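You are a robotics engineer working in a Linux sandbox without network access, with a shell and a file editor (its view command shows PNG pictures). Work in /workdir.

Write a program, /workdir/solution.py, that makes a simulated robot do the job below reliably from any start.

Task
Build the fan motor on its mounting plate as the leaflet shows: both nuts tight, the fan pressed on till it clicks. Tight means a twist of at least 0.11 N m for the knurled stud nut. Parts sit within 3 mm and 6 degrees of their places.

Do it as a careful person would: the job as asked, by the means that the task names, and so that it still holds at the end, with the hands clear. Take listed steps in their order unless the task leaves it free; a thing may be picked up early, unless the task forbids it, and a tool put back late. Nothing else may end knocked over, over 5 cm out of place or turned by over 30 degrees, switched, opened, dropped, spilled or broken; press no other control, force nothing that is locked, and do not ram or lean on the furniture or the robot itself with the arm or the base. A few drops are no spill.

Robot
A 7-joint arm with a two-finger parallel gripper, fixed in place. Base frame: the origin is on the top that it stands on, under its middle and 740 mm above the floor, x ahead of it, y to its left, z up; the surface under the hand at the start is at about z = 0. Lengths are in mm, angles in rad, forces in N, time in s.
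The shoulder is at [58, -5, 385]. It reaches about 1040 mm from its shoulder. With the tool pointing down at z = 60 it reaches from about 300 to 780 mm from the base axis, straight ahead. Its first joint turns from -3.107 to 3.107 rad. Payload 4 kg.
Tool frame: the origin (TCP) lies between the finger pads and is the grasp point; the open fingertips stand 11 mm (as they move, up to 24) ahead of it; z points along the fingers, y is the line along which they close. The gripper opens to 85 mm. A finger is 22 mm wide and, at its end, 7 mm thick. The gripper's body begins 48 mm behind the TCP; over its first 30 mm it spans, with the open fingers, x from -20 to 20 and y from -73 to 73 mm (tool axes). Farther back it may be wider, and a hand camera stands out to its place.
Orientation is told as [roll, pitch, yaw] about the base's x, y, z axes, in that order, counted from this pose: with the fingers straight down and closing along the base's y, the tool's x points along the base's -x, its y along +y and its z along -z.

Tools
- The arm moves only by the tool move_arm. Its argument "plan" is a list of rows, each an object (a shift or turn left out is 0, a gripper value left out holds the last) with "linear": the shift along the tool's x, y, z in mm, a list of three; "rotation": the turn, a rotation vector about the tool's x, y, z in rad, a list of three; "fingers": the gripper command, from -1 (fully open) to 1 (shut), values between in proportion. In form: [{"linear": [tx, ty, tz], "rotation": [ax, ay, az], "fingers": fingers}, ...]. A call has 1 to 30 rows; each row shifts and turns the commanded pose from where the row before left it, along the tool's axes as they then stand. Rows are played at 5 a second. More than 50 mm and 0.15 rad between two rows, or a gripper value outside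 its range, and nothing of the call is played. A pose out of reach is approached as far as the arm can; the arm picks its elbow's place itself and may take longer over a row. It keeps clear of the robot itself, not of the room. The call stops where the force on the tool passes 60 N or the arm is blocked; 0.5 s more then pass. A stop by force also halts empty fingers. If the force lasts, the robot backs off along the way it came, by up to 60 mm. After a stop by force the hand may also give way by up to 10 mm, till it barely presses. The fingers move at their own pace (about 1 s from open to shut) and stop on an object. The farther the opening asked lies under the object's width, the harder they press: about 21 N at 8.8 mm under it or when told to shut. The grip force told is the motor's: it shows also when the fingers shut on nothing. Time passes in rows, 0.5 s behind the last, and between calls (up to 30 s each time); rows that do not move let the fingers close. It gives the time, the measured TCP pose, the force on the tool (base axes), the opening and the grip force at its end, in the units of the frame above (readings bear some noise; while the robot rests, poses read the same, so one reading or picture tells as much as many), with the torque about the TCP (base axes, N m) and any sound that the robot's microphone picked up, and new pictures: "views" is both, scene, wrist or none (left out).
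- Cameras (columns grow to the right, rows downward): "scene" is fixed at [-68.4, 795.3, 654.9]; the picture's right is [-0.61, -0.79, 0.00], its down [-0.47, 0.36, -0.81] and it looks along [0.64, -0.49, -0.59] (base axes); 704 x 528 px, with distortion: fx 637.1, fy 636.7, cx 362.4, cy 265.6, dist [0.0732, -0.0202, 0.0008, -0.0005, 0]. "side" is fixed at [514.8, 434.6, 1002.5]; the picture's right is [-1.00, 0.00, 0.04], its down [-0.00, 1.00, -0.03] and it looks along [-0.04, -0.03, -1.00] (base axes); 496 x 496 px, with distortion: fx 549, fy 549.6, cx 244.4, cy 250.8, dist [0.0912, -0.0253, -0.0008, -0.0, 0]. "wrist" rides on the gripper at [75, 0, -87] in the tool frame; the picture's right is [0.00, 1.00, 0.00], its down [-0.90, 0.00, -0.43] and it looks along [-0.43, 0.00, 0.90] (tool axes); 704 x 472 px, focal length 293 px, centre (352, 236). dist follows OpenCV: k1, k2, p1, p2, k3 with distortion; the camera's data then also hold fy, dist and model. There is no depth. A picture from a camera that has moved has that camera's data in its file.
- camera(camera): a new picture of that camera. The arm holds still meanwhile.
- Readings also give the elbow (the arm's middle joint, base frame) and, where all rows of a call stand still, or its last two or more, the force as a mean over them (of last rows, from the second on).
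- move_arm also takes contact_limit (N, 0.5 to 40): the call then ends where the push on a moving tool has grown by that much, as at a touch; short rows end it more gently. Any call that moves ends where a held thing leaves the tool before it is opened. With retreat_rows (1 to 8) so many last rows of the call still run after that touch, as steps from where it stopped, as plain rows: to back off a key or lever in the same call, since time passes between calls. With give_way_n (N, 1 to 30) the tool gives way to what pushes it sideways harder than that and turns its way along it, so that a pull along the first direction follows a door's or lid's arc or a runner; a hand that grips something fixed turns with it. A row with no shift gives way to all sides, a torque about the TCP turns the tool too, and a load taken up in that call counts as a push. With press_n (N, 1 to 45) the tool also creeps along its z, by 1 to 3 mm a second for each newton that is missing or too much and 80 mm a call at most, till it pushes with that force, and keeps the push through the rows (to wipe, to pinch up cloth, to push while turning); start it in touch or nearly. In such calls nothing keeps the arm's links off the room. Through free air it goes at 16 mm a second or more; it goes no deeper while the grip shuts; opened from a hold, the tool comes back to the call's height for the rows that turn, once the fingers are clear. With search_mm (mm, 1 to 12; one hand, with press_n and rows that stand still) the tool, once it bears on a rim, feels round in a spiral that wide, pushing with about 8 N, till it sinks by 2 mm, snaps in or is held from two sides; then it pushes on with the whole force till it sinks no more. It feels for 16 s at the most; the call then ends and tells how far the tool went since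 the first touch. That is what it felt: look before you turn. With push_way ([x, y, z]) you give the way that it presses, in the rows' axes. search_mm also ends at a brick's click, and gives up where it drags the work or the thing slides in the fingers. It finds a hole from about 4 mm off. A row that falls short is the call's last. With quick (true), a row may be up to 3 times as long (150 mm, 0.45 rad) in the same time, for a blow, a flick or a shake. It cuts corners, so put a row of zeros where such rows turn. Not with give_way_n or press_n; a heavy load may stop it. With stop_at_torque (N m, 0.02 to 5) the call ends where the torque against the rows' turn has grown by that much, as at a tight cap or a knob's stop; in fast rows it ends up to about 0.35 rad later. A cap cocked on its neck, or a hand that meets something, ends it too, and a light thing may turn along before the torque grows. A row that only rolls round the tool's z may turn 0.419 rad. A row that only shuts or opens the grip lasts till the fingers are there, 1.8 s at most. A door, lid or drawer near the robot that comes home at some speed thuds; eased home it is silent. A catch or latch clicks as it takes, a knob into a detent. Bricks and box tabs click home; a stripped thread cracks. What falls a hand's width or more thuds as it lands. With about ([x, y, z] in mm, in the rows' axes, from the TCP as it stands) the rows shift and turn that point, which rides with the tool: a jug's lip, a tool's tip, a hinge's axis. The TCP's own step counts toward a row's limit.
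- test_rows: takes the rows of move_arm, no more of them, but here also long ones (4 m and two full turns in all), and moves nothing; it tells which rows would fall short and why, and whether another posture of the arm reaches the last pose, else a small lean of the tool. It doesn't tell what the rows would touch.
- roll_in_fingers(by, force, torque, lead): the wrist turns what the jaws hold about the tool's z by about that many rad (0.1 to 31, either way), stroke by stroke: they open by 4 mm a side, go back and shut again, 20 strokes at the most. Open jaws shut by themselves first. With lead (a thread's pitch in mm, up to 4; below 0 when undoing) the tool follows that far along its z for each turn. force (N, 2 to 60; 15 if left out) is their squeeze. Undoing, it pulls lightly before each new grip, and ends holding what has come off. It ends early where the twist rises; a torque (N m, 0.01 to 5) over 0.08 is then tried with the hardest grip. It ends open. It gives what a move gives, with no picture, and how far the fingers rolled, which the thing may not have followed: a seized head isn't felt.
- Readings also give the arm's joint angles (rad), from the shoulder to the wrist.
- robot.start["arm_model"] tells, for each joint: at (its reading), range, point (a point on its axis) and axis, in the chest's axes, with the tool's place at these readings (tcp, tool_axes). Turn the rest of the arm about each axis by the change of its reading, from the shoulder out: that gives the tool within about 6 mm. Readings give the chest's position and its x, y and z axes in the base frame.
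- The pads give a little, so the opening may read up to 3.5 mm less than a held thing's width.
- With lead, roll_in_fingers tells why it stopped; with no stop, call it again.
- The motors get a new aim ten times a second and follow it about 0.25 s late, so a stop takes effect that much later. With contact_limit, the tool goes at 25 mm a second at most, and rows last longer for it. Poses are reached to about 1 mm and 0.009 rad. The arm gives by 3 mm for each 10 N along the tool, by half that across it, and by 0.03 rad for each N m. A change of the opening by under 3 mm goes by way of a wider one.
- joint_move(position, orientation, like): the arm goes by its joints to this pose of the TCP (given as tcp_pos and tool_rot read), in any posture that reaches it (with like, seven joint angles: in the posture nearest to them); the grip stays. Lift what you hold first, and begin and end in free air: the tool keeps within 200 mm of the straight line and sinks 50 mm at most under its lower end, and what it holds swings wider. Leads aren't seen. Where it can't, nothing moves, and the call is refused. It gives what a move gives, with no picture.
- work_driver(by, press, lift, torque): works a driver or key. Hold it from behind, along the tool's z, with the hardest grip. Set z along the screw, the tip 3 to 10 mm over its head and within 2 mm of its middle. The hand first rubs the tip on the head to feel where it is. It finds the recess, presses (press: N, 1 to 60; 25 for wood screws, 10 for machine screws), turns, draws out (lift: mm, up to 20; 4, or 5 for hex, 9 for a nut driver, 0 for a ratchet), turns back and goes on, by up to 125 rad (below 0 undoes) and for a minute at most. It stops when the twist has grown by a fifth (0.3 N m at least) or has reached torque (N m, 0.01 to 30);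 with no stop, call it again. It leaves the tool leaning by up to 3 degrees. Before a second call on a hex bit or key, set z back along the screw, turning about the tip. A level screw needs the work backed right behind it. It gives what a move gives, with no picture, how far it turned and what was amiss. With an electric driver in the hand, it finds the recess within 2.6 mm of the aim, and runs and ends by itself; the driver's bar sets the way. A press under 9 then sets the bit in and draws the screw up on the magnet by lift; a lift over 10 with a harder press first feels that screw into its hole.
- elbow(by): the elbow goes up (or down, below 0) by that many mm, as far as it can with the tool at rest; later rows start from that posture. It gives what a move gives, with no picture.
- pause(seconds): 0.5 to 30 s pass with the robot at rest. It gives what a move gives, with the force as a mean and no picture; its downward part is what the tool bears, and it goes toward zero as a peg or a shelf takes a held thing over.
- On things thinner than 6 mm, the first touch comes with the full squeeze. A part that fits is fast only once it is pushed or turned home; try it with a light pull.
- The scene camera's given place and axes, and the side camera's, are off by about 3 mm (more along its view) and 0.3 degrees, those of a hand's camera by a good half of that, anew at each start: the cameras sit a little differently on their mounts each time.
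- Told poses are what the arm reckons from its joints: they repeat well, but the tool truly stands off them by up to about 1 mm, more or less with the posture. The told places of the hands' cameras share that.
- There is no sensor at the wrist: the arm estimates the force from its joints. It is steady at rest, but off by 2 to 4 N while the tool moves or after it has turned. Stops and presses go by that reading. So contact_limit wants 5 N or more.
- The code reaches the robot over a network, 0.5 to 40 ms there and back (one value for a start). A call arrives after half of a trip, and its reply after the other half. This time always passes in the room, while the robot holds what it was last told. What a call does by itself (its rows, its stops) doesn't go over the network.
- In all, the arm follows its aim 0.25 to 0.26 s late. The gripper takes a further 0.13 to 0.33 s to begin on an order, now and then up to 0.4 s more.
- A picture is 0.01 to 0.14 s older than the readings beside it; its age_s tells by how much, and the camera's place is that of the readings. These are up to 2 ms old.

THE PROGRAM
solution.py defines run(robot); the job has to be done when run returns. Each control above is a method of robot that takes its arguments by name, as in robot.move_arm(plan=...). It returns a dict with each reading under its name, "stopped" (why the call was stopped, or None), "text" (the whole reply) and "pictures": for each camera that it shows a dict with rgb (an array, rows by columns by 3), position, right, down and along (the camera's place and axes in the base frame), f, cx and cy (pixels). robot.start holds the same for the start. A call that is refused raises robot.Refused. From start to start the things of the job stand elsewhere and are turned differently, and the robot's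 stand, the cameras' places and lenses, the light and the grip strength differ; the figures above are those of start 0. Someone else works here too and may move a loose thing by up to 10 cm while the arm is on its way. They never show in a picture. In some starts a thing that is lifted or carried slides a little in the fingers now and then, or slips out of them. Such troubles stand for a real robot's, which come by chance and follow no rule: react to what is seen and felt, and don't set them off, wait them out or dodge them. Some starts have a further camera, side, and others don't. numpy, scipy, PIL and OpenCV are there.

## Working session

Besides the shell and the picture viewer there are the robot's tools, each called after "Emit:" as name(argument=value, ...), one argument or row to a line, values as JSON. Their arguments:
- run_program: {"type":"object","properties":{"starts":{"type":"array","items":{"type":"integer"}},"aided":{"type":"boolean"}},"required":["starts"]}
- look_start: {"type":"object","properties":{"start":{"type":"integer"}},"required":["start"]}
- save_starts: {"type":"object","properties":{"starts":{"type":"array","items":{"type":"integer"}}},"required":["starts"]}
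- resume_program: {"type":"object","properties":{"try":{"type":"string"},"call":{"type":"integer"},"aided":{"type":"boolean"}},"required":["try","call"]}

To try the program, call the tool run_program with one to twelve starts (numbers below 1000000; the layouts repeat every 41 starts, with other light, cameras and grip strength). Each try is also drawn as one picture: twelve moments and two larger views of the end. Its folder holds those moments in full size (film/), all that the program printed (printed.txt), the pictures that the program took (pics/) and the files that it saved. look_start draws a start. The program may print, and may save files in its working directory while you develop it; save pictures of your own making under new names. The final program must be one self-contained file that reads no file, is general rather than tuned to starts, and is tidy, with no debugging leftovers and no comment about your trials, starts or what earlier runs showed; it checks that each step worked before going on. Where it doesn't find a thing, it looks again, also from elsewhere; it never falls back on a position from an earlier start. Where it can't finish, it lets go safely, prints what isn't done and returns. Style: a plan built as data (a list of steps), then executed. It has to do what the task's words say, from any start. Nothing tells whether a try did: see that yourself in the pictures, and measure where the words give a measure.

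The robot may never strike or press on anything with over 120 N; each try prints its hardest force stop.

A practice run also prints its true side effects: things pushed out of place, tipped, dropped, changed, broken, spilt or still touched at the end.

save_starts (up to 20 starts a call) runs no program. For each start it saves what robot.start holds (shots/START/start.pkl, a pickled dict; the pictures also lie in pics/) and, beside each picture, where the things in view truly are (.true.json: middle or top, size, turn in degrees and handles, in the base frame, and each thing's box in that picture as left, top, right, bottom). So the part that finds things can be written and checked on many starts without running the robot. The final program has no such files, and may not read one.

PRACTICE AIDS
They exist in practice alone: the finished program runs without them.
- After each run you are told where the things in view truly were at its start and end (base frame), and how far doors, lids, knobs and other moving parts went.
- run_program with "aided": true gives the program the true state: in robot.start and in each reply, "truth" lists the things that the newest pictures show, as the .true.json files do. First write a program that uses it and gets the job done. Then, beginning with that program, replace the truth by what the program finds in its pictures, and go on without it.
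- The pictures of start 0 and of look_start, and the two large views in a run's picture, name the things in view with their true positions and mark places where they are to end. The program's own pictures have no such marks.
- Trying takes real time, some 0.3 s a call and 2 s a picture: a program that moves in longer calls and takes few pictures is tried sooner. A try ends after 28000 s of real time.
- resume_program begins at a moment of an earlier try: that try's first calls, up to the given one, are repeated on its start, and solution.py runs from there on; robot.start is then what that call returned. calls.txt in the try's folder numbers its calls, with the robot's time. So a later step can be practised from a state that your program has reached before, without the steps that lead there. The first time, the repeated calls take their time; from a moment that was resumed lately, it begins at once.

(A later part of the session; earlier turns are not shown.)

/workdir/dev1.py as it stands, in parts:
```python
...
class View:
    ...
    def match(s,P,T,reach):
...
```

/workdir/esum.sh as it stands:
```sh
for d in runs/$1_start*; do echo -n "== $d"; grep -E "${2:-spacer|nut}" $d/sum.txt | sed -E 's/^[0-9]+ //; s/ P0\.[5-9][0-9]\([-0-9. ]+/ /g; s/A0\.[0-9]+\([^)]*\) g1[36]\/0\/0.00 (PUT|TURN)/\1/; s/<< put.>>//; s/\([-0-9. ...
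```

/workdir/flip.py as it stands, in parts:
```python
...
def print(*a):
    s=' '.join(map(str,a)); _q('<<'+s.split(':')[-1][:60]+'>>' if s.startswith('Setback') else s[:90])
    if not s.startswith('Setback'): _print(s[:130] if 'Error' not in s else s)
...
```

Emit:
run_program(
  starts=[71,76,77,79,80,81,72,75],
  aided=true,
)

```text
start 71: the program ran to its end; ended at 1440 s after 835 calls; force stops 0; side effects: none; picture: runs/041_start71/film.png
truly, at the start (base frame, mm): bearing bracket middle [737.0, 380.0, 19.0], turned 172.0 degrees; bearing bracket middle [634.0, 393.0, 19.0], turned 172.0 degrees; stud spacer middle [302.0, 283.0, 15.0], turned 179.0 degrees; stud spacer middle [260.0, 284.0, 15.0], turned 179.0 degrees; stud spacer middle [303.0, 330.0, 15.0], turned 179.0 degrees; stud spacer middle [261.0, 331.0, 15.0], turned 179.0 degrees; laminated motor frame middle [723.0, 291.0, 17.0], turned 172.0 degrees; field coil middle [624.0, 303.0, 24.0], turned 178.0 degrees; rotor middle [167.0, 396.0, 63.0], turned 179.0 degrees; knurled stud nut middle [295.0, 391.0, 14.0], turned 179.0 degrees; knurled stud nut middle [243.0, 392.0, 14.0], turned 179.0 degrees; fan middle [172.0, 307.0, 21.0], turned 179.0 degrees; motor leaflet middle [455.0, 65.0, 133.0], turned 169.0 degrees; motor mounting plate middle [440.0, 320.0, 52.0], turned 180.0 degrees; core board middle [678.0, 331.0, 8.0], turned 172.0 degrees; rotor board middle [223.0, 340.0, 12.0], turned 179.0 degrees
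truly, at the end (base frame, mm): bearing bracket middle [440.0, 304.0, 84.0], turned 179.0 degrees; bearing bracket middle [440.0, 304.0, 30.0], turned 179.0 degrees; stud spacer middle [411.0, 305.0, 41.0], turned 179.0 degrees; stud spacer middle [411.0, 304.0, 73.0], turned 0.0 degrees; stud spacer middle [468.0, 303.0, 41.0], turned 178.0 degrees; stud spacer middle [469.0, 304.0, 73.0], turned 178.0 degrees; laminated motor frame middle [440.0, 320.0, 57.0], turned 179.0 degrees; field coil middle [441.0, 346.0, 57.0], turned 179.0 degrees; rotor middle [440.0, 304.0, 73.0], turned 178.0 degrees; knurled stud nut middle [469.0, 304.0, 94.0], turned 131.0 degrees; knurled stud nut middle [411.0, 304.0, 94.0], turned 128.0 degrees; fan middle [437.0, 304.0, 127.0], turned 179.0 degrees; motor mounting plate middle [440.0, 320.0, 52.0], turned 179.0 degrees; motor leaflet middle [455.0, 65.0, 133.0], turned 169.0 degrees; rotor board middle [223.0, 340.0, 12.0], turned 179.0 degrees; core board middle [678.0, 331.0, 8.0], turned 172.0 degrees
The motor is built: both nuts are tight and the fan has clicked on.

start 76: the program ran to its end; ended at 1420 s after 806 calls; force stops 0; side effects: none; picture: runs/041_start76/film.png
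truly, at the start (base frame, mm): bearing bracket middle [729.0, 371.0, 19.0], turned -174.0 degrees; bearing bracket middle [626.0, 360.0, 19.0], turned -174.0 degrees; stud spacer middle [358.0, 303.0, 15.0], turned -173.0 degrees; stud spacer middle [317.0, 298.0, 15.0], turned -173.0 degrees; stud spacer middle [352.0, 349.0, 15.0], turned -173.0 degrees; stud spacer middle [311.0, 344.0, 15.0], turned -173.0 degrees; laminated motor frame middle [737.0, 282.0, 17.0], turned -174.0 degrees; field coil middle [638.0, 270.0, 24.0], turned -168.0 degrees; rotor middle [208.0, 394.0, 63.0], turned -173.0 degrees; knurled stud nut middle [335.0, 408.0, 14.0], turned -173.0 degrees; knurled stud nut middle [283.0, 401.0, 14.0], turned -173.0 degrees; fan middle [226.0, 307.0, 21.0], turned -173.0 degrees; rotor board middle [272.0, 347.0, 12.0], turned -173.0 degrees
truly, at the end (base frame, mm): bearing bracket middle [490.0, 304.0, 84.0], turned 178.0 degrees; bearing bracket middle [490.0, 304.0, 30.0], turned 179.0 degrees; stud spacer middle [519.0, 304.0, 41.0], turned -175.0 degrees; stud spacer middle [519.0, 304.0, 73.0], turned -173.0 degrees; stud spacer middle [461.0, 305.0, 41.0], turned -174.0 degrees; stud spacer middle [461.0, 305.0, 73.0], turned -173.0 degrees; laminated motor frame middle [490.0, 320.0, 57.0], turned 179.0 degrees; field coil middle [491.0, 346.0, 57.0], turned 179.0 degrees; rotor middle [490.0, 304.0, 73.0], turned -174.0 degrees; knurled stud nut middle [518.0, 304.0, 94.0], turned 132.0 degrees; knurled stud nut middle [461.0, 304.0, 94.0], turned 129.0 degrees; fan middle [487.0, 304.0, 127.0], turned 179.0 degrees; motor mounting plate middle [490.0, 320.0, 52.0], turned 179.0 degrees; motor leaflet middle [462.0, 76.0, 133.0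], turned 178.0 degrees; core board middle [684.0, 310.0, 8.0], turned -174.0 degrees; rotor board middle [272.0, 347.0, 12.0], turned -173.0 degrees
The motor is built: both nuts are tight and the fan has clicked on.

start 77: the program ran to its end; ended at 604 s after 369 calls; force stops 0; side effects: motor nut is still touched; motor right is still touched; picture: runs/041_start77/film.png
truly, at the start (base frame, mm): bearing bracket middle [707.0, 384.0, 19.0], turned -177.0 degrees; bearing bracket middle [603.0, 379.0, 19.0], turned -177.0 degrees; stud spacer middle [290.0, 276.0, 15.0], turned 172.0 degrees; stud spacer middle [249.0, 282.0, 15.0], turned 172.0 degrees; stud spacer middle [297.0, 323.0, 15.0], turned 172.0 degrees; stud spacer middle [255.0, 329.0, 15.0], turned 172.0 degrees; laminated motor frame middle [709.0, 294.0, 17.0], turned -177.0 degrees; field coil middle [609.0, 288.0, 24.0], turned -171.0 degrees; rotor middle [169.0, 403.0, 63.0], turned 172.0 degrees; knurled stud nut middle [295.0, 384.0, 14.0], turned 172.0 degrees; knurled stud nut middle [244.0, 391.0, 14.0], turned 172.0 degrees; fan middle [164.0, 315.0, 21.0], turned 172.0 degrees; motor mounting plate middle [440.0, 320.0, 52.0], turned -180.0 degrees; motor leaflet middle [457.0, 52.0, 133.0], turned 175.0 degrees; rotor board middle [219.0, 342.0, 12.0], turned 172.0 degrees; core board middle [658.0, 326.0, 8.0], turned -177.0 degrees
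truly, at the end (base frame, mm): bearing bracket middle [440.0, 304.0, 84.0], turned 180.0 degrees; bearing bracket middle [440.0, 304.0, 30.0], turned -180.0 degrees; stud spacer middle [411.0, 304.0, 41.0], turned 171.0 degrees; stud spacer middle [411.0, 304.0, 73.0], turned 171.0 degrees; stud spacer middle [469.0, 305.0, 41.0], turned 172.0 degrees; stud spacer middle [469.0, 305.0, 73.0], turned 171.0 degrees; laminated motor frame middle [440.0, 320.0, 57.0], turned 180.0 degrees; field coil middle [440.0, 346.0, 57.0], turned 180.0 degrees; rotor middle [440.0, 304.0, 73.0], turned 172.0 degrees; knurled stud nut middle [444.0, 447.0, 202.0], turned -158.0 degrees; knurled stud nut middle [292.0, 417.0, 14.0], turned 167.0 degrees; fan middle [206.0, 348.0, 21.0], turned 167.0 degrees; motor mounting plate middle [440.0, 320.0, 52.0], turned -180.0 degrees; rotor board middle [264.0, 371.0, 12.0], turned 166.0 degrees; core board middle [658.0, 326.0, 8.0], turned -177.0 degrees; motor leaflet middle [457.0, 52.0, 133.0], turned 175.0 degrees
Stopped, as every attempt went wrong. Not done: mount the first nut, tighten the first nut, mount the second nut, tighten the seco

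start 79: the program ran to its end; ended at 602 s after 374 calls; force stops 0; side effects: motor nut is still touched; picture: runs/041_start79/film.png
truly, at the start (base frame, mm): bearing bracket middle [707.0, 382.0, 19.0], turned -166.0 degrees; bearing bracket middle [606.0, 357.0, 19.0], turned -166.0 degrees; stud spacer middle [306.0, 274.0, 15.0], turned -178.0 degrees; stud spacer middle [264.0, 273.0, 15.0], turned -178.0 degrees; stud spacer middle [304.0, 321.0, 15.0], turned -178.0 degrees; stud spacer middle [262.0, 320.0, 15.0], turned -178.0 degrees; laminated motor frame middle [727.0, 294.0, 17.0], turned -166.0 degrees; field coil middle [630.0, 269.0, 24.0], turned -160.0 degrees; rotor middle [164.0, 378.0, 63.0], turned -178.0 degrees; knurled stud nut middle [292.0, 381.0, 14.0], turned -178.0 degrees; knurled stud nut middle [240.0, 379.0, 14.0], turned -178.0 degrees; fan middle [175.0, 291.0, 21.0], turned -178.0 degrees; motor mounting plate middle [440.0, 320.0, 52.0], turned -180.0 degrees; motor leaflet middle [460.0, 64.0, 133.0], turned -174.0 degrees; core board middle [670.0, 315.0, 8.0], turned -166.0 degrees; rotor board middle [224.0, 326.0, 12.0], turned -178.0 degrees
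truly, at the end (base frame, mm): bearing bracket middle [440.0, 304.0, 84.0], turned 180.0 degrees; bearing bracket middle [440.0, 304.0, 30.0], turned 180.0 degrees; stud spacer middle [411.0, 304.0, 41.0], turned -178.0 degrees; stud spacer middle [411.0, 304.0, 73.0], turned -178.0 degrees; stud spacer middle [469.0, 304.0, 41.0], turned -178.0 degrees; stud spacer middle [470.0, 304.0, 73.0], turned -177.0 degrees; laminated motor frame middle [440.0, 320.0, 57.0], turned -180.0 degrees; field coil middle [440.0, 346.0, 57.0], turned -180.0 degrees; rotor middle [440.0, 304.0, 73.0], turned -178.0 degrees; knurled stud nut middle [443.0, 453.0, 203.0], turned -169.0 degrees; knurled stud nut middle [240.0, 376.0, 14.0], turned -177.0 degrees; fan middle [176.0, 287.0, 21.0], turned -177.0 degrees; motor mounting plate middle [440.0, 320.0, 52.0], turned -180.0 degrees; rotor board middle [225.0, 323.0, 12.0], turned -177.0 degrees; core board middle [670.0, 315.0, 8.0], turned -166.0 degrees; motor leaflet middle [460.0, 64.0, 133.0], turned -174.0 degrees
Stopped, as every attempt went wrong. Not done: mount the first nut, tighten the first nut, mount the second nut, tighten the seco

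start 80: the program ran to its end; ended at 1705 s after 788 calls; force stops 0; side effects: none; picture: runs/041_start80/film.png
truly, at the start (base frame, mm): bearing bracket middle [742.0, 380.0, 19.0], turned 169.0 degrees; bearing bracket middle [640.0, 400.0, 19.0], turned 169.0 degrees; stud spacer middle [335.0, 278.0, 15.0], turned -171.0 degrees; stud spacer middle [294.0, 272.0, 15.0], turned -171.0 degrees; stud spacer middle [328.0, 325.0, 15.0], turned -171.0 degrees; stud spacer middle [286.0, 318.0, 15.0], turned -171.0 degrees; laminated motor frame middle [722.0, 292.0, 17.0], turned 169.0 degrees; field coil middle [624.0, 311.0, 24.0], turned 175.0 degrees; rotor middle [182.0, 364.0, 63.0], turned -171.0 degrees; knurled stud nut middle [308.0, 382.0, 14.0], turned -171.0 degrees; knurled stud nut middle [257.0, 374.0, 14.0], turned -171.0 degrees; fan middle [203.0, 278.0, 21.0], turned -171.0 degrees; rotor board middle [247.0, 320.0, 12.0], turned -171.0 degrees; motor mounting plate middle [440.0, 320.0, 52.0], turned 180.0 degrees; motor leaflet middle [440.0, 89.0, 133.0], turned 179.0 degrees; core board middle [680.0, 335.0, 8.0], turned 169.0 degrees
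truly, at the end (base frame, mm): bearing bracket middle [440.0, 305.0, 84.0], turned 180.0 degrees; bearing bracket middle [440.0, 305.0, 30.0], turned 180.0 degrees; stud spacer middle [469.0, 304.0, 41.0], turned -172.0 degrees; stud spacer middle [469.0, 304.0, 73.0], turned -170.0 degrees; stud spacer middle [411.0, 305.0, 41.0], turned -171.0 degrees; stud spacer middle [411.0, 305.0, 73.0], turned -171.0 degrees; laminated motor frame middle [440.0, 320.0, 57.0], turned 180.0 degrees; field coil middle [440.0, 346.0, 57.0], turned 180.0 degrees; rotor middle [440.0, 305.0, 73.0], turned -170.0 degrees; knurled stud nut middle [469.0, 304.0, 94.0], turned 148.0 degrees; knurled stud nut middle [257.0, 374.0, 14.0], turned -171.0 degrees; fan middle [203.0, 278.0, 21.0], turned -171.0 degrees; motor mounting plate middle [440.0, 320.0, 52.0], turned 180.0 degrees; motor leaflet middle [440.0, 89.0, 133.0], turned 179.0 degrees; core board middle [680.0, 335.0, 8.0], turned 169.0 degrees; rotor board middle [247.0, 320.0, 12.0], turned -171.0 degrees
Stopped, as the nut does not come tight. Not done: tighten the first nut, mount the second nut, tighten the second nut, mount the

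start 81: the program ran to its end; ended at 979 s after 685 calls; force stops 0; side effects: motor nut is still touched; picture: runs/041_start81/film.png
truly, at the start (base frame, mm): bearing bracket middle [749.0, 368.0, 19.0], turned 160.0 degrees; bearing bracket middle [651.0, 404.0, 19.0], turned 160.0 degrees; stud spacer middle [310.0, 306.0, 15.0], turned -168.0 degrees; stud spacer middle [269.0, 298.0, 15.0], turned -168.0 degrees; stud spacer middle [300.0, 352.0, 15.0], turned -168.0 degrees; stud spacer middle [259.0, 344.0, 15.0], turned -168.0 degrees; laminated motor frame middle [716.0, 284.0, 17.0], turned 160.0 degrees; field coil middle [622.0, 318.0, 24.0], turned 166.0 degrees; rotor middle [152.0, 384.0, 63.0], turned -168.0 degrees; knurled stud nut middle [278.0, 409.0, 14.0], turned -168.0 degrees; knurled stud nut middle [227.0, 398.0, 14.0], turned -168.0 degrees; fan middle [178.0, 300.0, 21.0], turned -168.0 degrees; motor leaflet middle [436.0, 78.0, 133.0], turned -179.0 degrees; motor mounting plate middle [440.0, 320.0, 52.0], turned 180.0 degrees; core board middle [681.0, 333.0, 8.0], turned 160.0 degrees
truly, at the end (base frame, mm): bearing bracket middle [440.0, 304.0, 84.0], turned 180.0 degrees; bearing bracket middle [440.0, 304.0, 30.0], turned 180.0 degrees; stud spacer middle [469.0, 304.0, 41.0], turned -168.0 degrees; stud spacer middle [469.0, 304.0, 73.0], turned -168.0 degrees; stud spacer middle [412.0, 304.0, 41.0], turned -168.0 degrees; stud spacer middle [412.0, 304.0, 73.0], turned -168.0 degrees; laminated motor frame middle [440.0, 320.0, 57.0], turned 180.0 degrees; field coil middle [441.0, 346.0, 57.0], turned 180.0 degrees; rotor middle [440.0, 304.0, 73.0], turned -168.0 degrees; knurled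 stud nut middle [447.0, 339.0, 213.0], turned -12.0 degrees; knurled stud nut middle [227.0, 398.0, 14.0], turned -168.0 degrees; fan middle [178.0, 300.0, 21.0], turned -168.0 degrees; motor mounting plate middle [440.0, 320.0, 52.0], turned 180.0 degrees; motor leaflet middle [436.0, 78.0, 133.0], turned -179.0 degrees; rotor board middle [220.0, 344.0, 12.0], turned -168.0 degrees; core board middle [681.0, 333.0, 8.0], turned 160.0 degrees
Stopped, as every attempt went wrong. Not done: mount the first nut, tighten the first nut, mount the second nut, tighten the seco

start 72: the program ran to its end; ended at 1723 s after 991 calls; force stops 0; side effects: none; picture: runs/041_start72/film.png
truly, at the start (base frame, mm): bearing bracket middle [686.0, 386.0, 19.0], turned 175.0 degrees; bearing bracket middle [583.0, 396.0, 19.0], turned 175.0 degrees; stud spacer middle [295.0, 255.0, 15.0], turned 171.0 degrees; stud spacer middle [253.0, 261.0, 15.0], turned 171.0 degrees; stud spacer middle [302.0, 301.0, 15.0], turned 171.0 degrees; stud spacer middle [261.0, 308.0, 15.0], turned 171.0 degrees; laminated motor frame middle [676.0, 297.0, 17.0], turned 175.0 degrees; field coil middle [576.0, 305.0, 24.0], turned -179.0 degrees; rotor middle [175.0, 384.0, 63.0], turned 171.0 degrees; knurled stud nut middle [301.0, 362.0, 14.0], turned 171.0 degrees; knurled stud nut middle [250.0, 370.0, 14.0], turned 171.0 degrees; fan middle [169.0, 296.0, 21.0], turned 171.0 degrees; rotor board middle [224.0, 322.0, 12.0], turned 171.0 degrees
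truly, at the end (base frame, mm): bearing bracket middle [440.0, 304.0, 84.0], turned 179.0 degrees; bearing bracket middle [440.0, 304.0, 30.0], turned 179.0 degrees; stud spacer middle [411.0, 304.0, 41.0], turned 169.0 degrees; stud spacer middle [411.0, 304.0, 73.0], turned 170.0 degrees; stud spacer middle [469.0, 304.0, 41.0], turned 171.0 degrees; stud spacer middle [469.0, 304.0, 73.0], turned 170.0 degrees; laminated motor frame middle [440.0, 319.0, 57.0], turned 179.0 degrees; field coil middle [441.0, 346.0, 57.0], turned 179.0 degrees; rotor middle [440.0, 304.0, 73.0], turned 170.0 degrees; knurled stud nut middle [469.0, 304.0, 94.0], turned 111.0 degrees; knurled stud nut middle [411.0, 304.0, 94.0], turned -5.0 degrees; fan middle [438.0, 304.0, 127.0], turned 179.0 degrees; motor mounting plate middle [440.0, 320.0, 52.0], turned 179.0 degrees; motor leaflet middle [456.0, 95.0, 133.0], turned 176.0 degrees; core board middle [629.0, 335.0, 8.0], turned 175.0 degrees; rotor board middle [224.0, 322.0, 12.0], turned 171.0 degrees
The motor is built: both nuts are tight and the fan has clicked on.

start 75: the program ran to its end; ended at 1658 s after 917 calls; force stops 0; side effects: none; picture: runs/041_start75/film.png
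truly, at the start (base frame, mm): bearing bracket middle [692.0, 362.0, 19.0], turned 172.0 degrees; bearing bracket middle [589.0, 376.0, 19.0], turned 172.0 degrees; stud spacer middle [304.0, 302.0, 15.0], turned -174.0 degrees; stud spacer middle [262.0, 297.0, 15.0], turned -174.0 degrees; stud spacer middle [299.0, 348.0, 15.0], turned -174.0 degrees; stud spacer middle [257.0, 344.0, 15.0], turned -174.0 degrees; laminated motor frame middle [677.0, 273.0, 17.0], turned 172.0 degrees; field coil middle [578.0, 286.0, 24.0], turned 178.0 degrees; rotor middle [156.0, 396.0, 63.0], turned -174.0 degrees; knurled stud nut middle [283.0, 407.0, 14.0], turned -174.0 degrees; knurled stud nut middle [232.0, 402.0, 14.0], turned -174.0 degrees; fan middle [172.0, 310.0, 21.0], turned -174.0 degrees; motor leaflet middle [431.0, 85.0, 133.0], turned 179.0 degrees
truly, at the end (base frame, mm): bearing bracket middle [440.0, 304.0, 84.0], turned 179.0 degrees; bearing bracket middle [440.0, 304.0, 30.0], turned 180.0 degrees; stud spacer middle [469.0, 304.0, 41.0], turned -175.0 degrees; stud spacer middle [469.0, 304.0, 73.0], turned -174.0 degrees; stud spacer middle [411.0, 304.0, 41.0], turned -175.0 degrees; stud spacer middle [411.0, 304.0, 73.0], turned -174.0 degrees; laminated motor frame middle [440.0, 320.0, 57.0], turned 179.0 degrees; field coil middle [441.0, 346.0, 57.0], turned 180.0 degrees; rotor middle [440.0, 304.0, 73.0], turned -174.0 degrees; knurled stud nut middle [469.0, 304.0, 94.0], turned 149.0 degrees; knurled stud nut middle [411.0, 304.0, 94.0], turned 147.0 degrees; fan middle [438.0, 304.0, 127.0], turned 180.0 degrees; motor mounting plate middle [440.0, 320.0, 52.0], turned 180.0 degrees; motor leaflet middle [431.0, 85.0, 133.0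], turned 179.0 degrees; core board middle [632.0, 314.0, 8.0], turned 172.0 degrees; rotor board middle [219.0, 348.0, 12.0], turned -174.0 degrees
The motor is built: both nuts are tight and the fan has clicked on.
```

```bash
cd /workdir; for s in 71 76 77 79 80 81 72 75; do echo "== $s F=$(grep -m1 -oE ' w 1[23]\.[0-9] [0-9]{2}\.[0-9]' runs/041_start$s/trace.txt)"; grep -E "nut" runs/041_start$s/sum.txt | sed -E 's/\([-0-9. ]+\)//g; s/ P0\.[5-9][0-9]\([-0-9. ]+/ /g; s/([0-9]{2}\.[0-9])[0-9]\/[0-9]+\//\1\//g' | cut -c1-620 | awk '{k=$0; sub(/^[0-9]+ /,"",k); if(k!=p) print; p=k}'; done
```

```text
== 71 F= w 12.9 36.9
404 9nut A0.88 g16/0/0.00 H0.70s-3.0 F1  z93.7
454 10nut_tighten /62/178 92.4/-179 91.7/-178 90.9/-176 90.0/-174 89.5/-172 88.7/-171 88.2/153 88.5/151 J1 88.4/147 J1 88.5/143 J1 88.4/139 J1 88.7/136 J1 88.7/133 J1
894 11nut A0.87 g16/0/0.00 H0.69s-1.1 F1  z93.0
954 12nut_tighten /60/178 92.5/-180 91.6/-178 91.2/-177 90.4/-174 90.0/-172 88.7/-171 88.7/149 88.9/147 J1 88.8/143 J1 88.8/139 J1 88.6/136 J1 88.7/133 J1 88.6/130 J0
1436 14fan_press The motor is built: both nuts are tight and the fan has clicked on.
== 76 F= w 12.9 40.2
372 9nut A0.93 g16/0/0.00 H0.88s-0.6 F1  z93.7
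425 10nut_tighten /69/-173 92.7/-172 92.0/-171 91.2/-171 90.3/-170 89.6/-170 88.8/-169 88.8/156 88.7/154 J1 88.5/150 J1 88.7/146 J1 88.8/142 J0 88.8/138 J1 89.1/135 J1
870 11nut A0.93 g16/0/0.00 H0.86s-0.9 F1  z93.4
930 12nut_tighten /65/-173 92.9/-174 92.1/-172 91.2/-171 90.2/-170 89.3/-169 88.6/-167 88.4/152 88.6/150 J1 88.5/146 J1 88.6/142 J1 88.7/138 J0 88.6/135 J1 88.7/131 J1
1415 14fan_press The motor is built: both nuts are tight and the fan has clicked on.
== 77 F= w 12.8 25.2
375 9nut A0.83 g16/0/0.00 TURN DOWN A0.95 g16/0/0.90 DOWN short11.6 shortinf shortinf short100.6 << the arm was held up on its way.>>
450 9nut shortinf DOWN shortinf shortinf shortinf shortinf << the arm was held up on its way.>>
476 9nut shortinf DOWN shortinf shortinf shortinf << the arm was held up on its way.>>
488 9nut shortinf DOWN shortinf shortinf shortinf shortinf << the arm was held up on its way.>>
501 9nut shortinf DOWN shortinf shortinf shortinf << the arm was held up on its way.>>
527 9nut shortinf DOWN shortinf shortinf shortinf shortinf << the arm was held up on its way.>>
540 9nut shortinf DOWN shortinf shortinf shortinf << the arm was held up on its way.>>
552 9nut shortinf DOWN shortinf shortinf shortinf shortinf << the arm was held up on its way.>> Stopped, as every attempt went wrong. Not done: mount the first nut, tighten the first nut DOWN shortinf shortinf shortinf shortinf << the arm was held up on its way.>> DOWN shortinf shortinf shortinf shortinf << the arm was held up on its way.>> DOWN shortinf shortinf shortinf shortinf << the arm was held up on its way.>>
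== 79 F= w 12.8 40.6
371 9nut A0.85 g16/0/0.00 TURN DOWN A0.91 g16/0/0.90 DOWN short12.4 short134.6 shortinf shortinf << the arm was held up on its way.>>
445 9nut shortinf DOWN shortinf shortinf shortinf shortinf << the arm was held up on its way.>>
549 9nut shortinf DOWN shortinf shortinf shortinf shortinf << the arm was held up on its way.>> Stopped, as every attempt went wrong. Not done: mount the first nut, tighten the first nut DOWN shortinf shortinf shortinf shortinf << the arm was held up on its way.>> DOWN shortinf shortinf shortinf shortinf << the arm was held up on its way.>> DOWN shortinf shortinf shortinf shortinf << the arm was held up on its way.>>
== 80 F= w 12.9 21.0
366 9nut A0.90 g16/0/0.00 H0.80s-0.2 F1  z93.6
415 10nut_tighten /69/-171 92.6/-169 91.8/-168 91.5/-168 90.3/-166 89.4/-166 88.3/-164 88.4/-179 88.8/180 J0 88.6/177 J0 88.6/175 J1 88.6/173 J0 88.9/171 J1 88.1/169 J0 88.3/167 J1 88.4/165 J1 88.8/164 J0 88.4/162 J1 88.6/161 J1 88.9/160 J0 88.7/159 J0 88.8/158 J0 88.5/157 J0 88.9/156 J0 88.8/155 J1 88.4/154 J0 88.4/154 J1 88.7/153 J0 88.6/152 J0 88.4/152 J1 88.4/151 J0 88.8/151 J1 88.3/150 J0 88.6/150 J0 88.7/149 J1 88.5/149 J1 88.4/148 J0 88.8/148 J0 88.4/148 Stopped, as the nut does not come tight. Not done: tighten the first nut, mount the second
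== 81 F= w 13.0 42.4
375 9nut A0.92 g16/0/0.00 TURN DOWN A0.95 g16/0/0.90 DOWN short5.5 A0.88T89 g16/0/0.90 short4.7 H0.76s0.2 F0  TURN DOWN A0.95 g16/0/0.90 DOWN short12.3 short136.6 shortinf shortinf << the arm was held up on its way.>> << it found no way there; nothing moved.>> UNW
632 9nut shortinf DOWN shortinf shortinf shortinf shortinf << the arm was held up on its way.>> UNW
865 9nut shortinf DOWN shortinf shortinf shortinf shortinf << the arm was held up on its way.>> Stopped, as every attempt went wrong. Not done: mount the first nut, tighten the first nut DOWN UNW shortinf shortinf shortinf shortinf << the arm was held up on its way.>> DOWN UNW shortinf shortinf shortinf shortinf << the arm was held up on its way.>> DOWN UNW shortinf shortinf shortinf shortinf << the arm was held up on its way.>>
== 72 F= w 12.8 39.9
393 9nut A0.86 g16/0/0.00 H0.78s-1.1 F1  z93.5
443 10nut_tighten /67/171 92.5/174 91.8/175 91.0/176 90.4/178 89.5/-180 88.8/-178 88.8/137 89.0/135 J1 88.8/130 J1 88.7/125 J1 88.5/121 J0 88.5/117 J1 88.5/114 J1
890 11nut A0.90 g16/0/0.00 TURN DOWN A0.95 g16/0/0.90 DOWN short9.4 A0.85T89 g16/0/0.90 H0.33s0.0 F0  TURN DOWN A0.96 g16/0/0.90 DOWN short8.5 A0.80T89 g16/0/0.90 << it had to be turned over.>>
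1184 11nut H0.35s0.0 F1  z93.6
1233 12nut_tighten /62/56 92.7/58 91.8/59 91.1/61 90.2/61 89.8/62 89.0/63 88.8/21 88.6/19 J1 88.7/15 J1 88.6/10 J1 88.8/6 J1 89.2/2 J1 89.0/-2 J1
1719 14fan_press The motor is built: both nuts are tight and the fan has clicked on.
== 75 F= w 12.7 27.7
396 9nut A0.91 g16/0/0.00 H0.82s-0.2 F1  z93.7
445 10nut_tighten /69/-174 92.6/-173 91.5/-172 90.9/-170 90.5/-169 89.5/-168 88.6/-167 88.8/171 88.5/169 J1 88.8/165 J1 88.7/162 J0 88.3/159 J0 88.7/157 J0 88.7/154 J0 88.4/153 J1 88.2/151 J1 88.5/150 J1
990 11nut A0.94 g16/0/0.00 H0.79s-0.2 F1  z93.2
1048 12nut_tighten /66/-175 92.5/-173 91.4/-172 90.9/-171 89.9/-170 89.0/-169 88.4/-168 88.0/167 88.2/166 J1 88.2/162 J0 88.2/159 J1 88.2/157 J1 88.3/155 J0 88.7/153 J0 88.6/151 J1 88.3/150 J1 88.1/148 J1
1654 14fan_press The motor is built: both nuts are tight and the fan has clicked on.
```

```bash
cd /workdir && grep -l "roll_in_fingers" runs/*/calls.txt; for f in $(grep -l "roll_in_fingers" runs/*/calls.txt | head -6); do echo "== $f"; grep "roll_in_fingers" $f | cut -c1-200 | head -8; grep -iE "rolled|twist" $(dirname $f)/printed.txt | cut -c1-500 | head -12; done
```

```text
runs/007_start0/calls.txt
runs/008_start0/calls.txt
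runs/009_start0/calls.txt
runs/010_start0/calls.txt
runs/011_start0/calls.txt
runs/012_start0/calls.txt
runs/023_start0/calls.txt
runs/035_start100/calls.txt
== runs/007_start0/calls.txt
223 275.1 s roll_in_fingers
225 306.8 s roll_in_fingers
 275.1 roll       [410.9, 303.7, 122.2] e [-0.1 -0.3 -1.7] [   -2     0 -3137] F [-5.5, 3.5, -6.6] T [-0.36, -0.56, -0.07] w 25.2 0.2 ['mean force: [-5.53, 3.36, -6.63]', 'fingers rolled: 6.283', 'strokes: 3']
 306.8 roll       [410.7, 303.7, 120.8] e [-0.3 -0.3 -3.1] [   -8    -8 -3133] F [-5.0, 2.8, -6.5] T [-0.14, -0.47, -0.16] w 24.8 0.1 ['mean force: [-5.06, 2.74, -6.5]', 'fingers rolled: 6.283', 'strokes: 4']
== runs/008_start0/calls.txt
223 275.1 s roll_in_fingers
225 306.8 s roll_in_fingers
227 338.8 s roll_in_fingers
229 370.8 s roll_in_fingers
231 402.7 s roll_in_fingers
233 434.7 s roll_in_fingers
235 467.9 s roll_in_fingers
237 514.3 s roll_in_fingers
 338.8 roll       [410.8, 304.0, 119.4] e [-0.1  0.2 -1.4] [-6 -3 -2] F [-5.7, 3.2, -6.3] T [-0.27, -0.62, -0.14] w 24.8 0.1 ['mean force: [-5.81, 3.22, -6.26]', 'fingers rolled: 6.283', 'strokes: 4']
 370.8 roll       [410.5, 303.8, 118.3] e [-0.4  0.  -2.5] [-2 -1 -3] F [-5.6, 2.9, -7.5] T [-0.26, -0.47, -0.18] w 24.8 0.1 ['mean force: [-5.77, 2.89, -7.44]', 'fingers rolled: 6.283', 'strokes: 4']
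 402.7 roll       [411.1, 304.0, 117.5] e [ 0.2  0.2 -3.3] [-11  -2 -10] F [-5.7, 3.5, -7.4] T [-0.25, -0.38, -0.05] w 24.8 0.0 ['mean force: [-5.75, 3.43, -7.57]', 'fingers rolled: 6.283', 'strokes: 4']
 434.7 roll       [411.1, 304.0, 116.5] e [ 0.2  0.2 -4.3] [-11  -8  -9] F [-5.7, 2.7, -6.9] T [-0.32, -0.64, -0.05] w 24.8 0.1 ['mean force: [-5.74, 2.79, -6.84]', 'fingers rolled: 6.283', 'strokes: 4']
 467.9 roll       [410.7, 304.0, 115.6] e [-0.2  0.2 -5.2] [ -9 -19 -14] F [-5.9, 3.3, -8.0] T [-0.37, -0.63, -0.05] w 24.1 0.1 ['mean force: [-6.03, 3.32, -7.96]', 'fingers rolled: 6.283', 'strokes: 4']
 514.3 roll       [410.4, 302.8, 116.1] e [-0.5 -1.  -4.7] [  -7    1 1196] F [-5.0, 2.3, -5.3] T [-0.27, -0.43, -0.11] w 24.8 0.1 ['mean force: [-4.9, 2.35, -5.42]', 'fingers rolled: 3.805', 'strokes: 6', 'stopped: the twist at the wrist rose to the torque asked for']
[{'name': 'knurled stud nut', 'centre': [411.0, 304.0, 94.0], 'size': [16.0, 16.0, 12.0], 'yaw': -155.0, 'tilt': 0, 'foot_top_z': [88.0, 100.0]}, {'name': 'knurled stud nut', 'centre': [275.0, 376.0, 14.0], 'size': [16.0, 16.0, 12.0], 'yaw': 164.0, 'tilt': 0, 'foot_top_z': [8.0, 20.0]}] the twist at the wrist rose to the torque asked for
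== runs/009_start0/calls.txt
223 275.1 s roll_in_fingers
225 306.8 s roll_in_fingers
227 338.8 s roll_in_fingers
229 370.8 s roll_in_fingers
231 402.7 s roll_in_fingers
233 434.7 s roll_in_fingers
235 467.9 s roll_in_fingers
237 514.3 s roll_in_fingers
== runs/010_start0/calls.txt
223 275.1 s roll_in_fingers
225 306.8 s roll_in_fingers
227 338.8 s roll_in_fingers
229 370.8 s roll_in_fingers
231 402.7 s roll_in_fingers
233 434.7 s roll_in_fingers
235 467.9 s roll_in_fingers
237 514.3 s roll_in_fingers
== runs/011_start0/calls.txt
223 275.1 s roll_in_fingers
225 306.8 s roll_in_fingers
227 338.8 s roll_in_fingers
229 370.8 s roll_in_fingers
231 402.7 s roll_in_fingers
233 434.7 s roll_in_fingers
235 467.9 s roll_in_fingers
237 514.3 s roll_in_fingers
== runs/012_start0/calls.txt
223 275.1 s roll_in_fingers
225 306.8 s roll_in_fingers
227 338.8 s roll_in_fingers
229 370.8 s roll_in_fingers
231 402.7 s roll_in_fingers
233 434.7 s roll_in_fingers
235 467.9 s roll_in_fingers
237 514.3 s roll_in_fingers
```

```bash
cd /workdir && a=$(grep -n "===== 9nut" runs/041_start79/trace.txt | head -1 | cut -d: -f1); sed -n "$((a+22)),+48p" runs/041_start79/trace.txt | grep -v " pic " | sed -E 's/ e \[[^]]*\] F \[[^]]*\] \[[^]]*\]//' | cut -c1-330
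```

```text
288 401.2 3  [458.7, 539.2, 164.3] [-0.003, 0.004, -0.003] w 85.2 0.0 el 547 [-0.7  0.6  1.3  1.9] 
291 408.1 30  [431.4, 461.5, 165.7] [-0.005, 0.843, -2.691] w 26.4 0.0 el 673 [ 0.1 -0.9 -0.6  0.2] 
292 410.1 7  [429.2, 456.5, 165.2] [-0.005, 0.897, -2.881] w 26.4 0.0 el 654 [ 0.2 -1.2 -0.6  0.3] 
293 410.9 0 {'by': 200} [429.3, 456.5, 165.3] [-0.005, 0.897, -2.881] w 26.4 0.0 el 654 [ 0.2 -1.2 -0.6  0.3] ['out of reach, approached as far as the arm can: row 1']
294 412.4 5  [428.9, 455.9, 66.6] [-0.003, 0.901, -2.882] w 26.4 0.1 el 570 [ 0.1 -1.1 -0.7  0. ] 
297 414.2 4  [428.8, 455.9, 66.7] [-0.003, 0.899, -2.882] w 26.4 0.0 el 570 [ 0.1 -1.1 -0.7  0. ] 
298 416.5 9 {'contact_limit': 10} [428.5, 456.5, 25.7] [-0.004, 0.901, -2.881] w 26.4 0.2 el 530 [ 0.1 -1.  -0.8 -0. ] 
299 417.8 1  [428.5, 456.5, 25.6] [-0.003, 0.899, -2.882] w 15.6 41.2 el 530 [ 0.1 -1.  -0.8 -0. ] 
300 419.3 5  [428.2, 455.9, 50.9] [-0.005, 0.899, -2.884] w 15.6 40.5 el 554 [ 0.1 -1.  -0.7  0. ] 
302 420.8 5  [428.5, 455.5, 167.8] [-0.003, 0.899, -2.882] w 15.6 40.4 el 657 [ 0.2 -1.2 -0.6  0.3] 
304 422.1 4  [427.7, 455.6, 260.5] [-0.005, 0.899, -2.884] w 15.6 40.7 el 720 [ 0.3 -1.5 -0.6  0.7] 
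306 428.6 30  [457.7, 314.9, 260.0] [0.0, 0.063, -0.197] w 15.6 41.0 el 687 [-0.8  0.5  1.2  1.9] 
307 430.3 6  [460.5, 304.5, 259.7] [0.0, 0.0, 0.002] w 15.6 40.8 el 693 [-0.9  0.6  1.2  2. ] 
308 432.2 0 {'by': 200} [460.4, 304.1, 260.2] [0.0, 0.0, 0.002] w 15.6 41.0 el 730 [-0.3  0.2  1.   2.4] ['out of reach, approached as far as the arm can: row 1']
312 444.7 27  [428.2, 447.4, 180.8] [3.108, -1.114, -3.115] w 15.6 40.7 el 177 [1.2 0.6 1.  0.5] ['the wrist leant on something, up to 57 N', 'hardest press of base, trunk or arm so far: 40 N', 'stops so far: 1', 'stopped in row 23: the arm was blocked (hand on something outside); the commanded pose is now the measured one']
===== 9nut_mount
313 445.9 3  [429.2, 447.5, 255.4] [3.128, -1.129, -3.127] w 15.6 40.9 el 229 [1.2 0.7 0.8 0.5] ['the wrist leant on something, up to 13 N', 'hardest press of base, trunk or arm so far: 40 N', 'stops so far: 1']
314 447.0 3 {'contact_limit': 20} [427.7, 447.6, 260.1] [3.117, -1.112, -3.126] w 15.6 40.6 el 230 [1.2 0.7 0.9 0.5] ['hardest press of base, trunk or arm so far: 40 N', 'stops so far: 1']
315 452.4 24  [459.4, 304.4, 260.7] [0.0, -0.002, 0.0] w 15.6 40.7 el 730 [-0.3  0.2  1.   2.3] ['hardest press of base, trunk or arm so far: 40 N', 'stops so far: 1']
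316 453.2 0 {'by': 200} [459.3, 304.4, 260.5] [0.0, -0.002, 0.0] w 15.6 40.6 el 730 [-0.3  0.2  1.   2.3] ['out of reach, approached as far as the arm can: row 1', 'hardest press of base, trunk or arm so far: 40 N', 'stops so far: 1']
318 458.8 27  [428.4, 445.7, 179.0] [3.103, -1.121, -3.114] w 15.6 40.7 el 182 [1.2 0.6 1.  0.5] ['the wrist leant on something, up to 41 N', 'hardest press of base, trunk or arm so far: 40 N', 'stops so far: 2', 'stopped in row 23: the arm was blocked; the commanded pose is now the measured one']
===== 9nut_mount
319 460.0 3  [428.0, 445.7, 259.9] [3.103, -1.122, -3.114] w 15.6 40.5 el 224 [1.2 0.7 0.8 0.5] ['the wrist leant on something, up to 25 N', 'hardest press of base, trunk or arm so far: 40 N', 'stops so far: 2']
320 465.4 24  [459.7, 303.8, 259.5] [0.0, -0.007, 0.002] w 15.6 40.4 el 732 [-0.2  0.2  1.   2.4] ['hardest press of base, trunk or arm so far: 40 N', 'stops so far: 2']
321 466.2 0 {'by': 200} [459.6, 303.9, 259.6] [0.0, -0.007, 0.002] w 15.6 41.2 el 731 [-0.2  0.2  1.   2.4] ['out of reach, approached as far as the arm can: row 1', 'hardest press of base, trunk or arm so far: 40 N', 'stops so far: 2']
323 471.5 27  [431.1, 443.2, 171.4] [3.114, -1.154, -3.116] w 15.6 41.3 el 172 [1.2 0.5 0.9 0.5] ['the wrist leant on something, up to 17 N', 'hardest press of base, trunk or arm so far: 40 N', 'stops so far: 3', 'stopped in row 23: the arm was blocked; the commanded pose is now the measured one']
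===== 9nut_mount
324 472.9 4  [431.3, 443.1, 259.8] [3.117, -1.16, -3.117] w 15.6 40.5 el 233 [1.2 0.7 0.8 0.5] ['the wrist leant on something, up to 5 N', 'hardest press of base, trunk or arm so far: 40 N', 'stops so far: 3']
325 478.3 24  [460.4, 304.3, 260.2] [-0.003, 0.004, 0.003] w 15.6 41.1 el 730 [-0.2  0.2  1.   2.4] ['hardest press of base, trunk or arm so far: 40 N', 'stops so far: 3']
326 479.1 0 {'by': 200} [460.2, 304.2, 260.1] [-0.003, 0.002, 0.003] w 15.6 41.1 el 730 [-0.2  0.2  1.   2.4] ['out of reach, approached as far as the arm can: row 1', 'hardest press of base, trunk or arm so far: 40 N', 'stops so far: 3']
328 484.5 27  [421.1, 451.2, 198.6] [3.019, -1.051, -3.049] w 15.6 40.6 el 172 [1.2 0.5 1.1 0.5] ['the wrist leant on something, up to 128 N', 'hardest press of base, trunk or arm so far: 83 N', 'stops so far: 4', 'stopped in row 23: the arm was blocked (hand on something outside); the commanded pose is now the measured one']
===== 9nut_mount
329 485.6 3  [422.3, 450.3, 258.7] [3.028, -1.054, -3.061] w 15.6 40.6 el 214 [1.2 0.6 1.  0.5] ['the wrist leant on something, up to 13 N', 'hardest press of base, trunk or arm so far: 83 N', 'stops so far: 4']
330 491.2 25  [461.2, 303.1, 259.7] [-0.002, 0.0, 0.002] w 15.6 40.7 el 731 [-0.2  0.1  1.   2.4] ['hardest press of base, trunk or arm so far: 83 N', 'stops so far: 4']
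331 492.0 0 {'by': 200} [460.9, 302.9, 259.4] [-0.004, 0.0, 0.002] w 15.6 40.8 el 731 [-0.2  0.1  1.   2.4] ['out of reach, approached as far as the arm can: row 1', 'hardest press of base, trunk or arm so far: 83 N', 'stops so far: 4']
333 497.4 27  [428.7, 444.8, 176.9] [3.107, -1.129, -3.11] w 15.6 40.5 el 171 [1.2 0.5 1.  0.5] ['the wrist leant on something, up to 91 N', 'hardest press of base, trunk or arm so far: 83 N', 'stops so far: 5', 'stopped in row 23: the arm was blocked (hand on something outside); the commanded pose is now the measured one']
===== 9nut_mount
334 498.5 3  [429.1, 444.3, 259.4] [3.107, -1.129, -3.112] w 15.6 40.2 el 227 [1.2 0.7 0.8 0.5] ['the wrist leant on something, up to 22 N', 'hardest press of base, trunk or arm so far: 83 N', 'stops so far: 5']
335 503.9 24  [460.2, 304.7, 259.8] [0.0, 0.003, 0.005] w 15.6 40.9 el 728 [-0.3  0.2  1.   2.4] ['hardest press of base, trunk or arm so far: 83 N', 'stops so far: 5']
336 504.7 0 {'by': 200} [460.9, 303.9, 259.5] [-0.001, 0.003, 0.005] w 15.6 40.5 el 729 [-0.3  0.2  1.   2.4] ['out of reach, approached as far as the arm can: row 1', 'hardest press of base, trunk or arm so far: 83 N', 'stops so far: 5']
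```

```bash
cd /workdir && for s in 77 79 81; do echo $s $(grep -oE "the [a-z ]+ leant on something, up to [0-9]+ N" runs/041_start$s/trace.txt | sort -t, -k2.8n | tail -1) $(grep -oE "so far: [0-9]+ N" runs/041_start$s/trace.txt | tail -1); done; grep -ohE "the [a-z ]+ leant on something, up to [0-9]+ N" runs/024_start45/trace.txt | sort | uniq; echo; cat runs/035_start100/printed.txt | cut -c1-300 | head -40; grep -n "roll_in_fingers" runs/035_start100/solution.py runs/008_start0/solution.py runs/023_start0/solution.py | cut -c1-260
```

```text
77 the wrist leant on something, up to 56 N so far: 53 N
79 the wrist leant on something, up to 128 N so far: 102 N
81
the forearm leant on something, up to 11 N
the forearm leant on something, up to 12 N
the forearm leant on something, up to 44 N
the forearm leant on something, up to 6 N

start -12
closing while rolling -15 82
quick -18 70
slow -21 47
0.13 ['tool_rot: [-0.002, 0.0, 2.641]', 'mean force: [-0.6, -0.22, 2.09]', 'torque: [0.08, 0.03, 0.03]', 'grip_width: 24.2', 'finger_force: 0.1', 'fingers rolled: 0.506', 'strokes: 1'] -21 8
0.2 ['tool_rot: [-0.003, -0.002, 2.646]', 'mean force: [-1.86, -0.99, 2.55]', 'torque: [0.22, -0.3, 0.24]', 'grip_width: 24.2', 'finger_force: 0.1', 'fingers rolled: 0.506', 'strokes: 1'] -21 8
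0.3 ['tool_rot: [-0.005, 0.0, 2.639]', 'mean force: [-1.59, -0.28, 0.68]', 'torque: [0.17, -0.22, 0.38]', 'grip_width: 24.2', 'finger_force: 0.0', 'fingers rolled: 0.506', 'strokes: 1'] -21 8
[np.float64(0.069), np.float64(0.176)] -26
runs/035_start100/solution.py:30:        S['r']=r=robot.roll_in_fingers(by=0.5,force=60,torque=T,lead=0.8)
runs/008_start0/solution.py:55:        a.last=robot.roll_in_fingers(by=6.28,lead=0.8,torque=0.16); a.show('roll'); print(a.last['joint angles']); p=a.snap('n_roll'); tr(p,'nut')
```

```bash
cd /workdir && python3 - <<'E'
import re,numpy as np
for s in (80,75,71,76,72):
    rows=[]
    for l in open(f'runs/041_start{s}/trace.txt'):
        m=re.match(r'(\d+) ([\d.]+) (\d+) (.*?)\[.* F \[[^\]]*\] \[([^\]]*)\] w ([\d.]+) ([\d.]+)',l)
        if m: rows.append((int(m[3]),m[4],float(m[5].split(',')[2]),float(m[6]),float(m[7])))
    slow=[a[2]-b[2] for a,b in zip(rows,rows[1:]) if a[0]==30 and b[0]==1 and 15<a[3]<17 and b[3]>20]
    fast=[a[2]-b[2] for a,b in zip(rows,rows[1:]) if a[0]==4 and b[0]==1 and 15<a[3]<17 and b[3]>20]
    F=np.mean([a[4] for a in rows if a[0]==30 and 15<a[3]<17])
    back=[b[2]-a[2] for a,b in zip(rows,rows[1:]) if b[0]==4 and a[0]==1 and 20<a[3]<23 and 20<b[3]<23]
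    print(s,'F %.1f'%F,'slow %.3f+-%.3f max %.2f'%(np.mean(slow),np.std(slow),np.max(slow)),'fast',np.round(fast[20:32],2),'noise %.3f'%np.std(back))
E
```

```text
80 F 20.8 slow 0.075+-0.042 max 0.17 fast [-0.01 -0.02  0.05  0.06  0.01  0.01  0.01  0.    0.01  0.06  0.03  0.06] noise 0.115
75 F 27.8 slow 0.057+-0.060 max 0.22 fast [ 0.15 -0.05  0.1   0.09  0.09  0.07  0.03  0.1   0.03  0.07  0.04 -0.01] noise 0.088
71 F 36.9 slow 0.112+-0.066 max 0.25 fast [-0.09  0.02 -0.07  0.03  0.12  0.08  0.07  0.1   0.15  0.14  0.17  0.12] noise 0.068
76 F 40.8 slow 0.148+-0.087 max 0.32 fast [ 0.15 -0.07 -0.12  0.01  0.03  0.09  0.16 -0.12  0.13  0.18  0.26  0.13] noise 0.097
72 F 39.8 slow 0.165+-0.066 max 0.25 fast [ 0.05 -0.09  0.02 -0.13  0.07  0.19  0.1   0.18  0.1   0.12  0.09  0.14] noise 0.118
```

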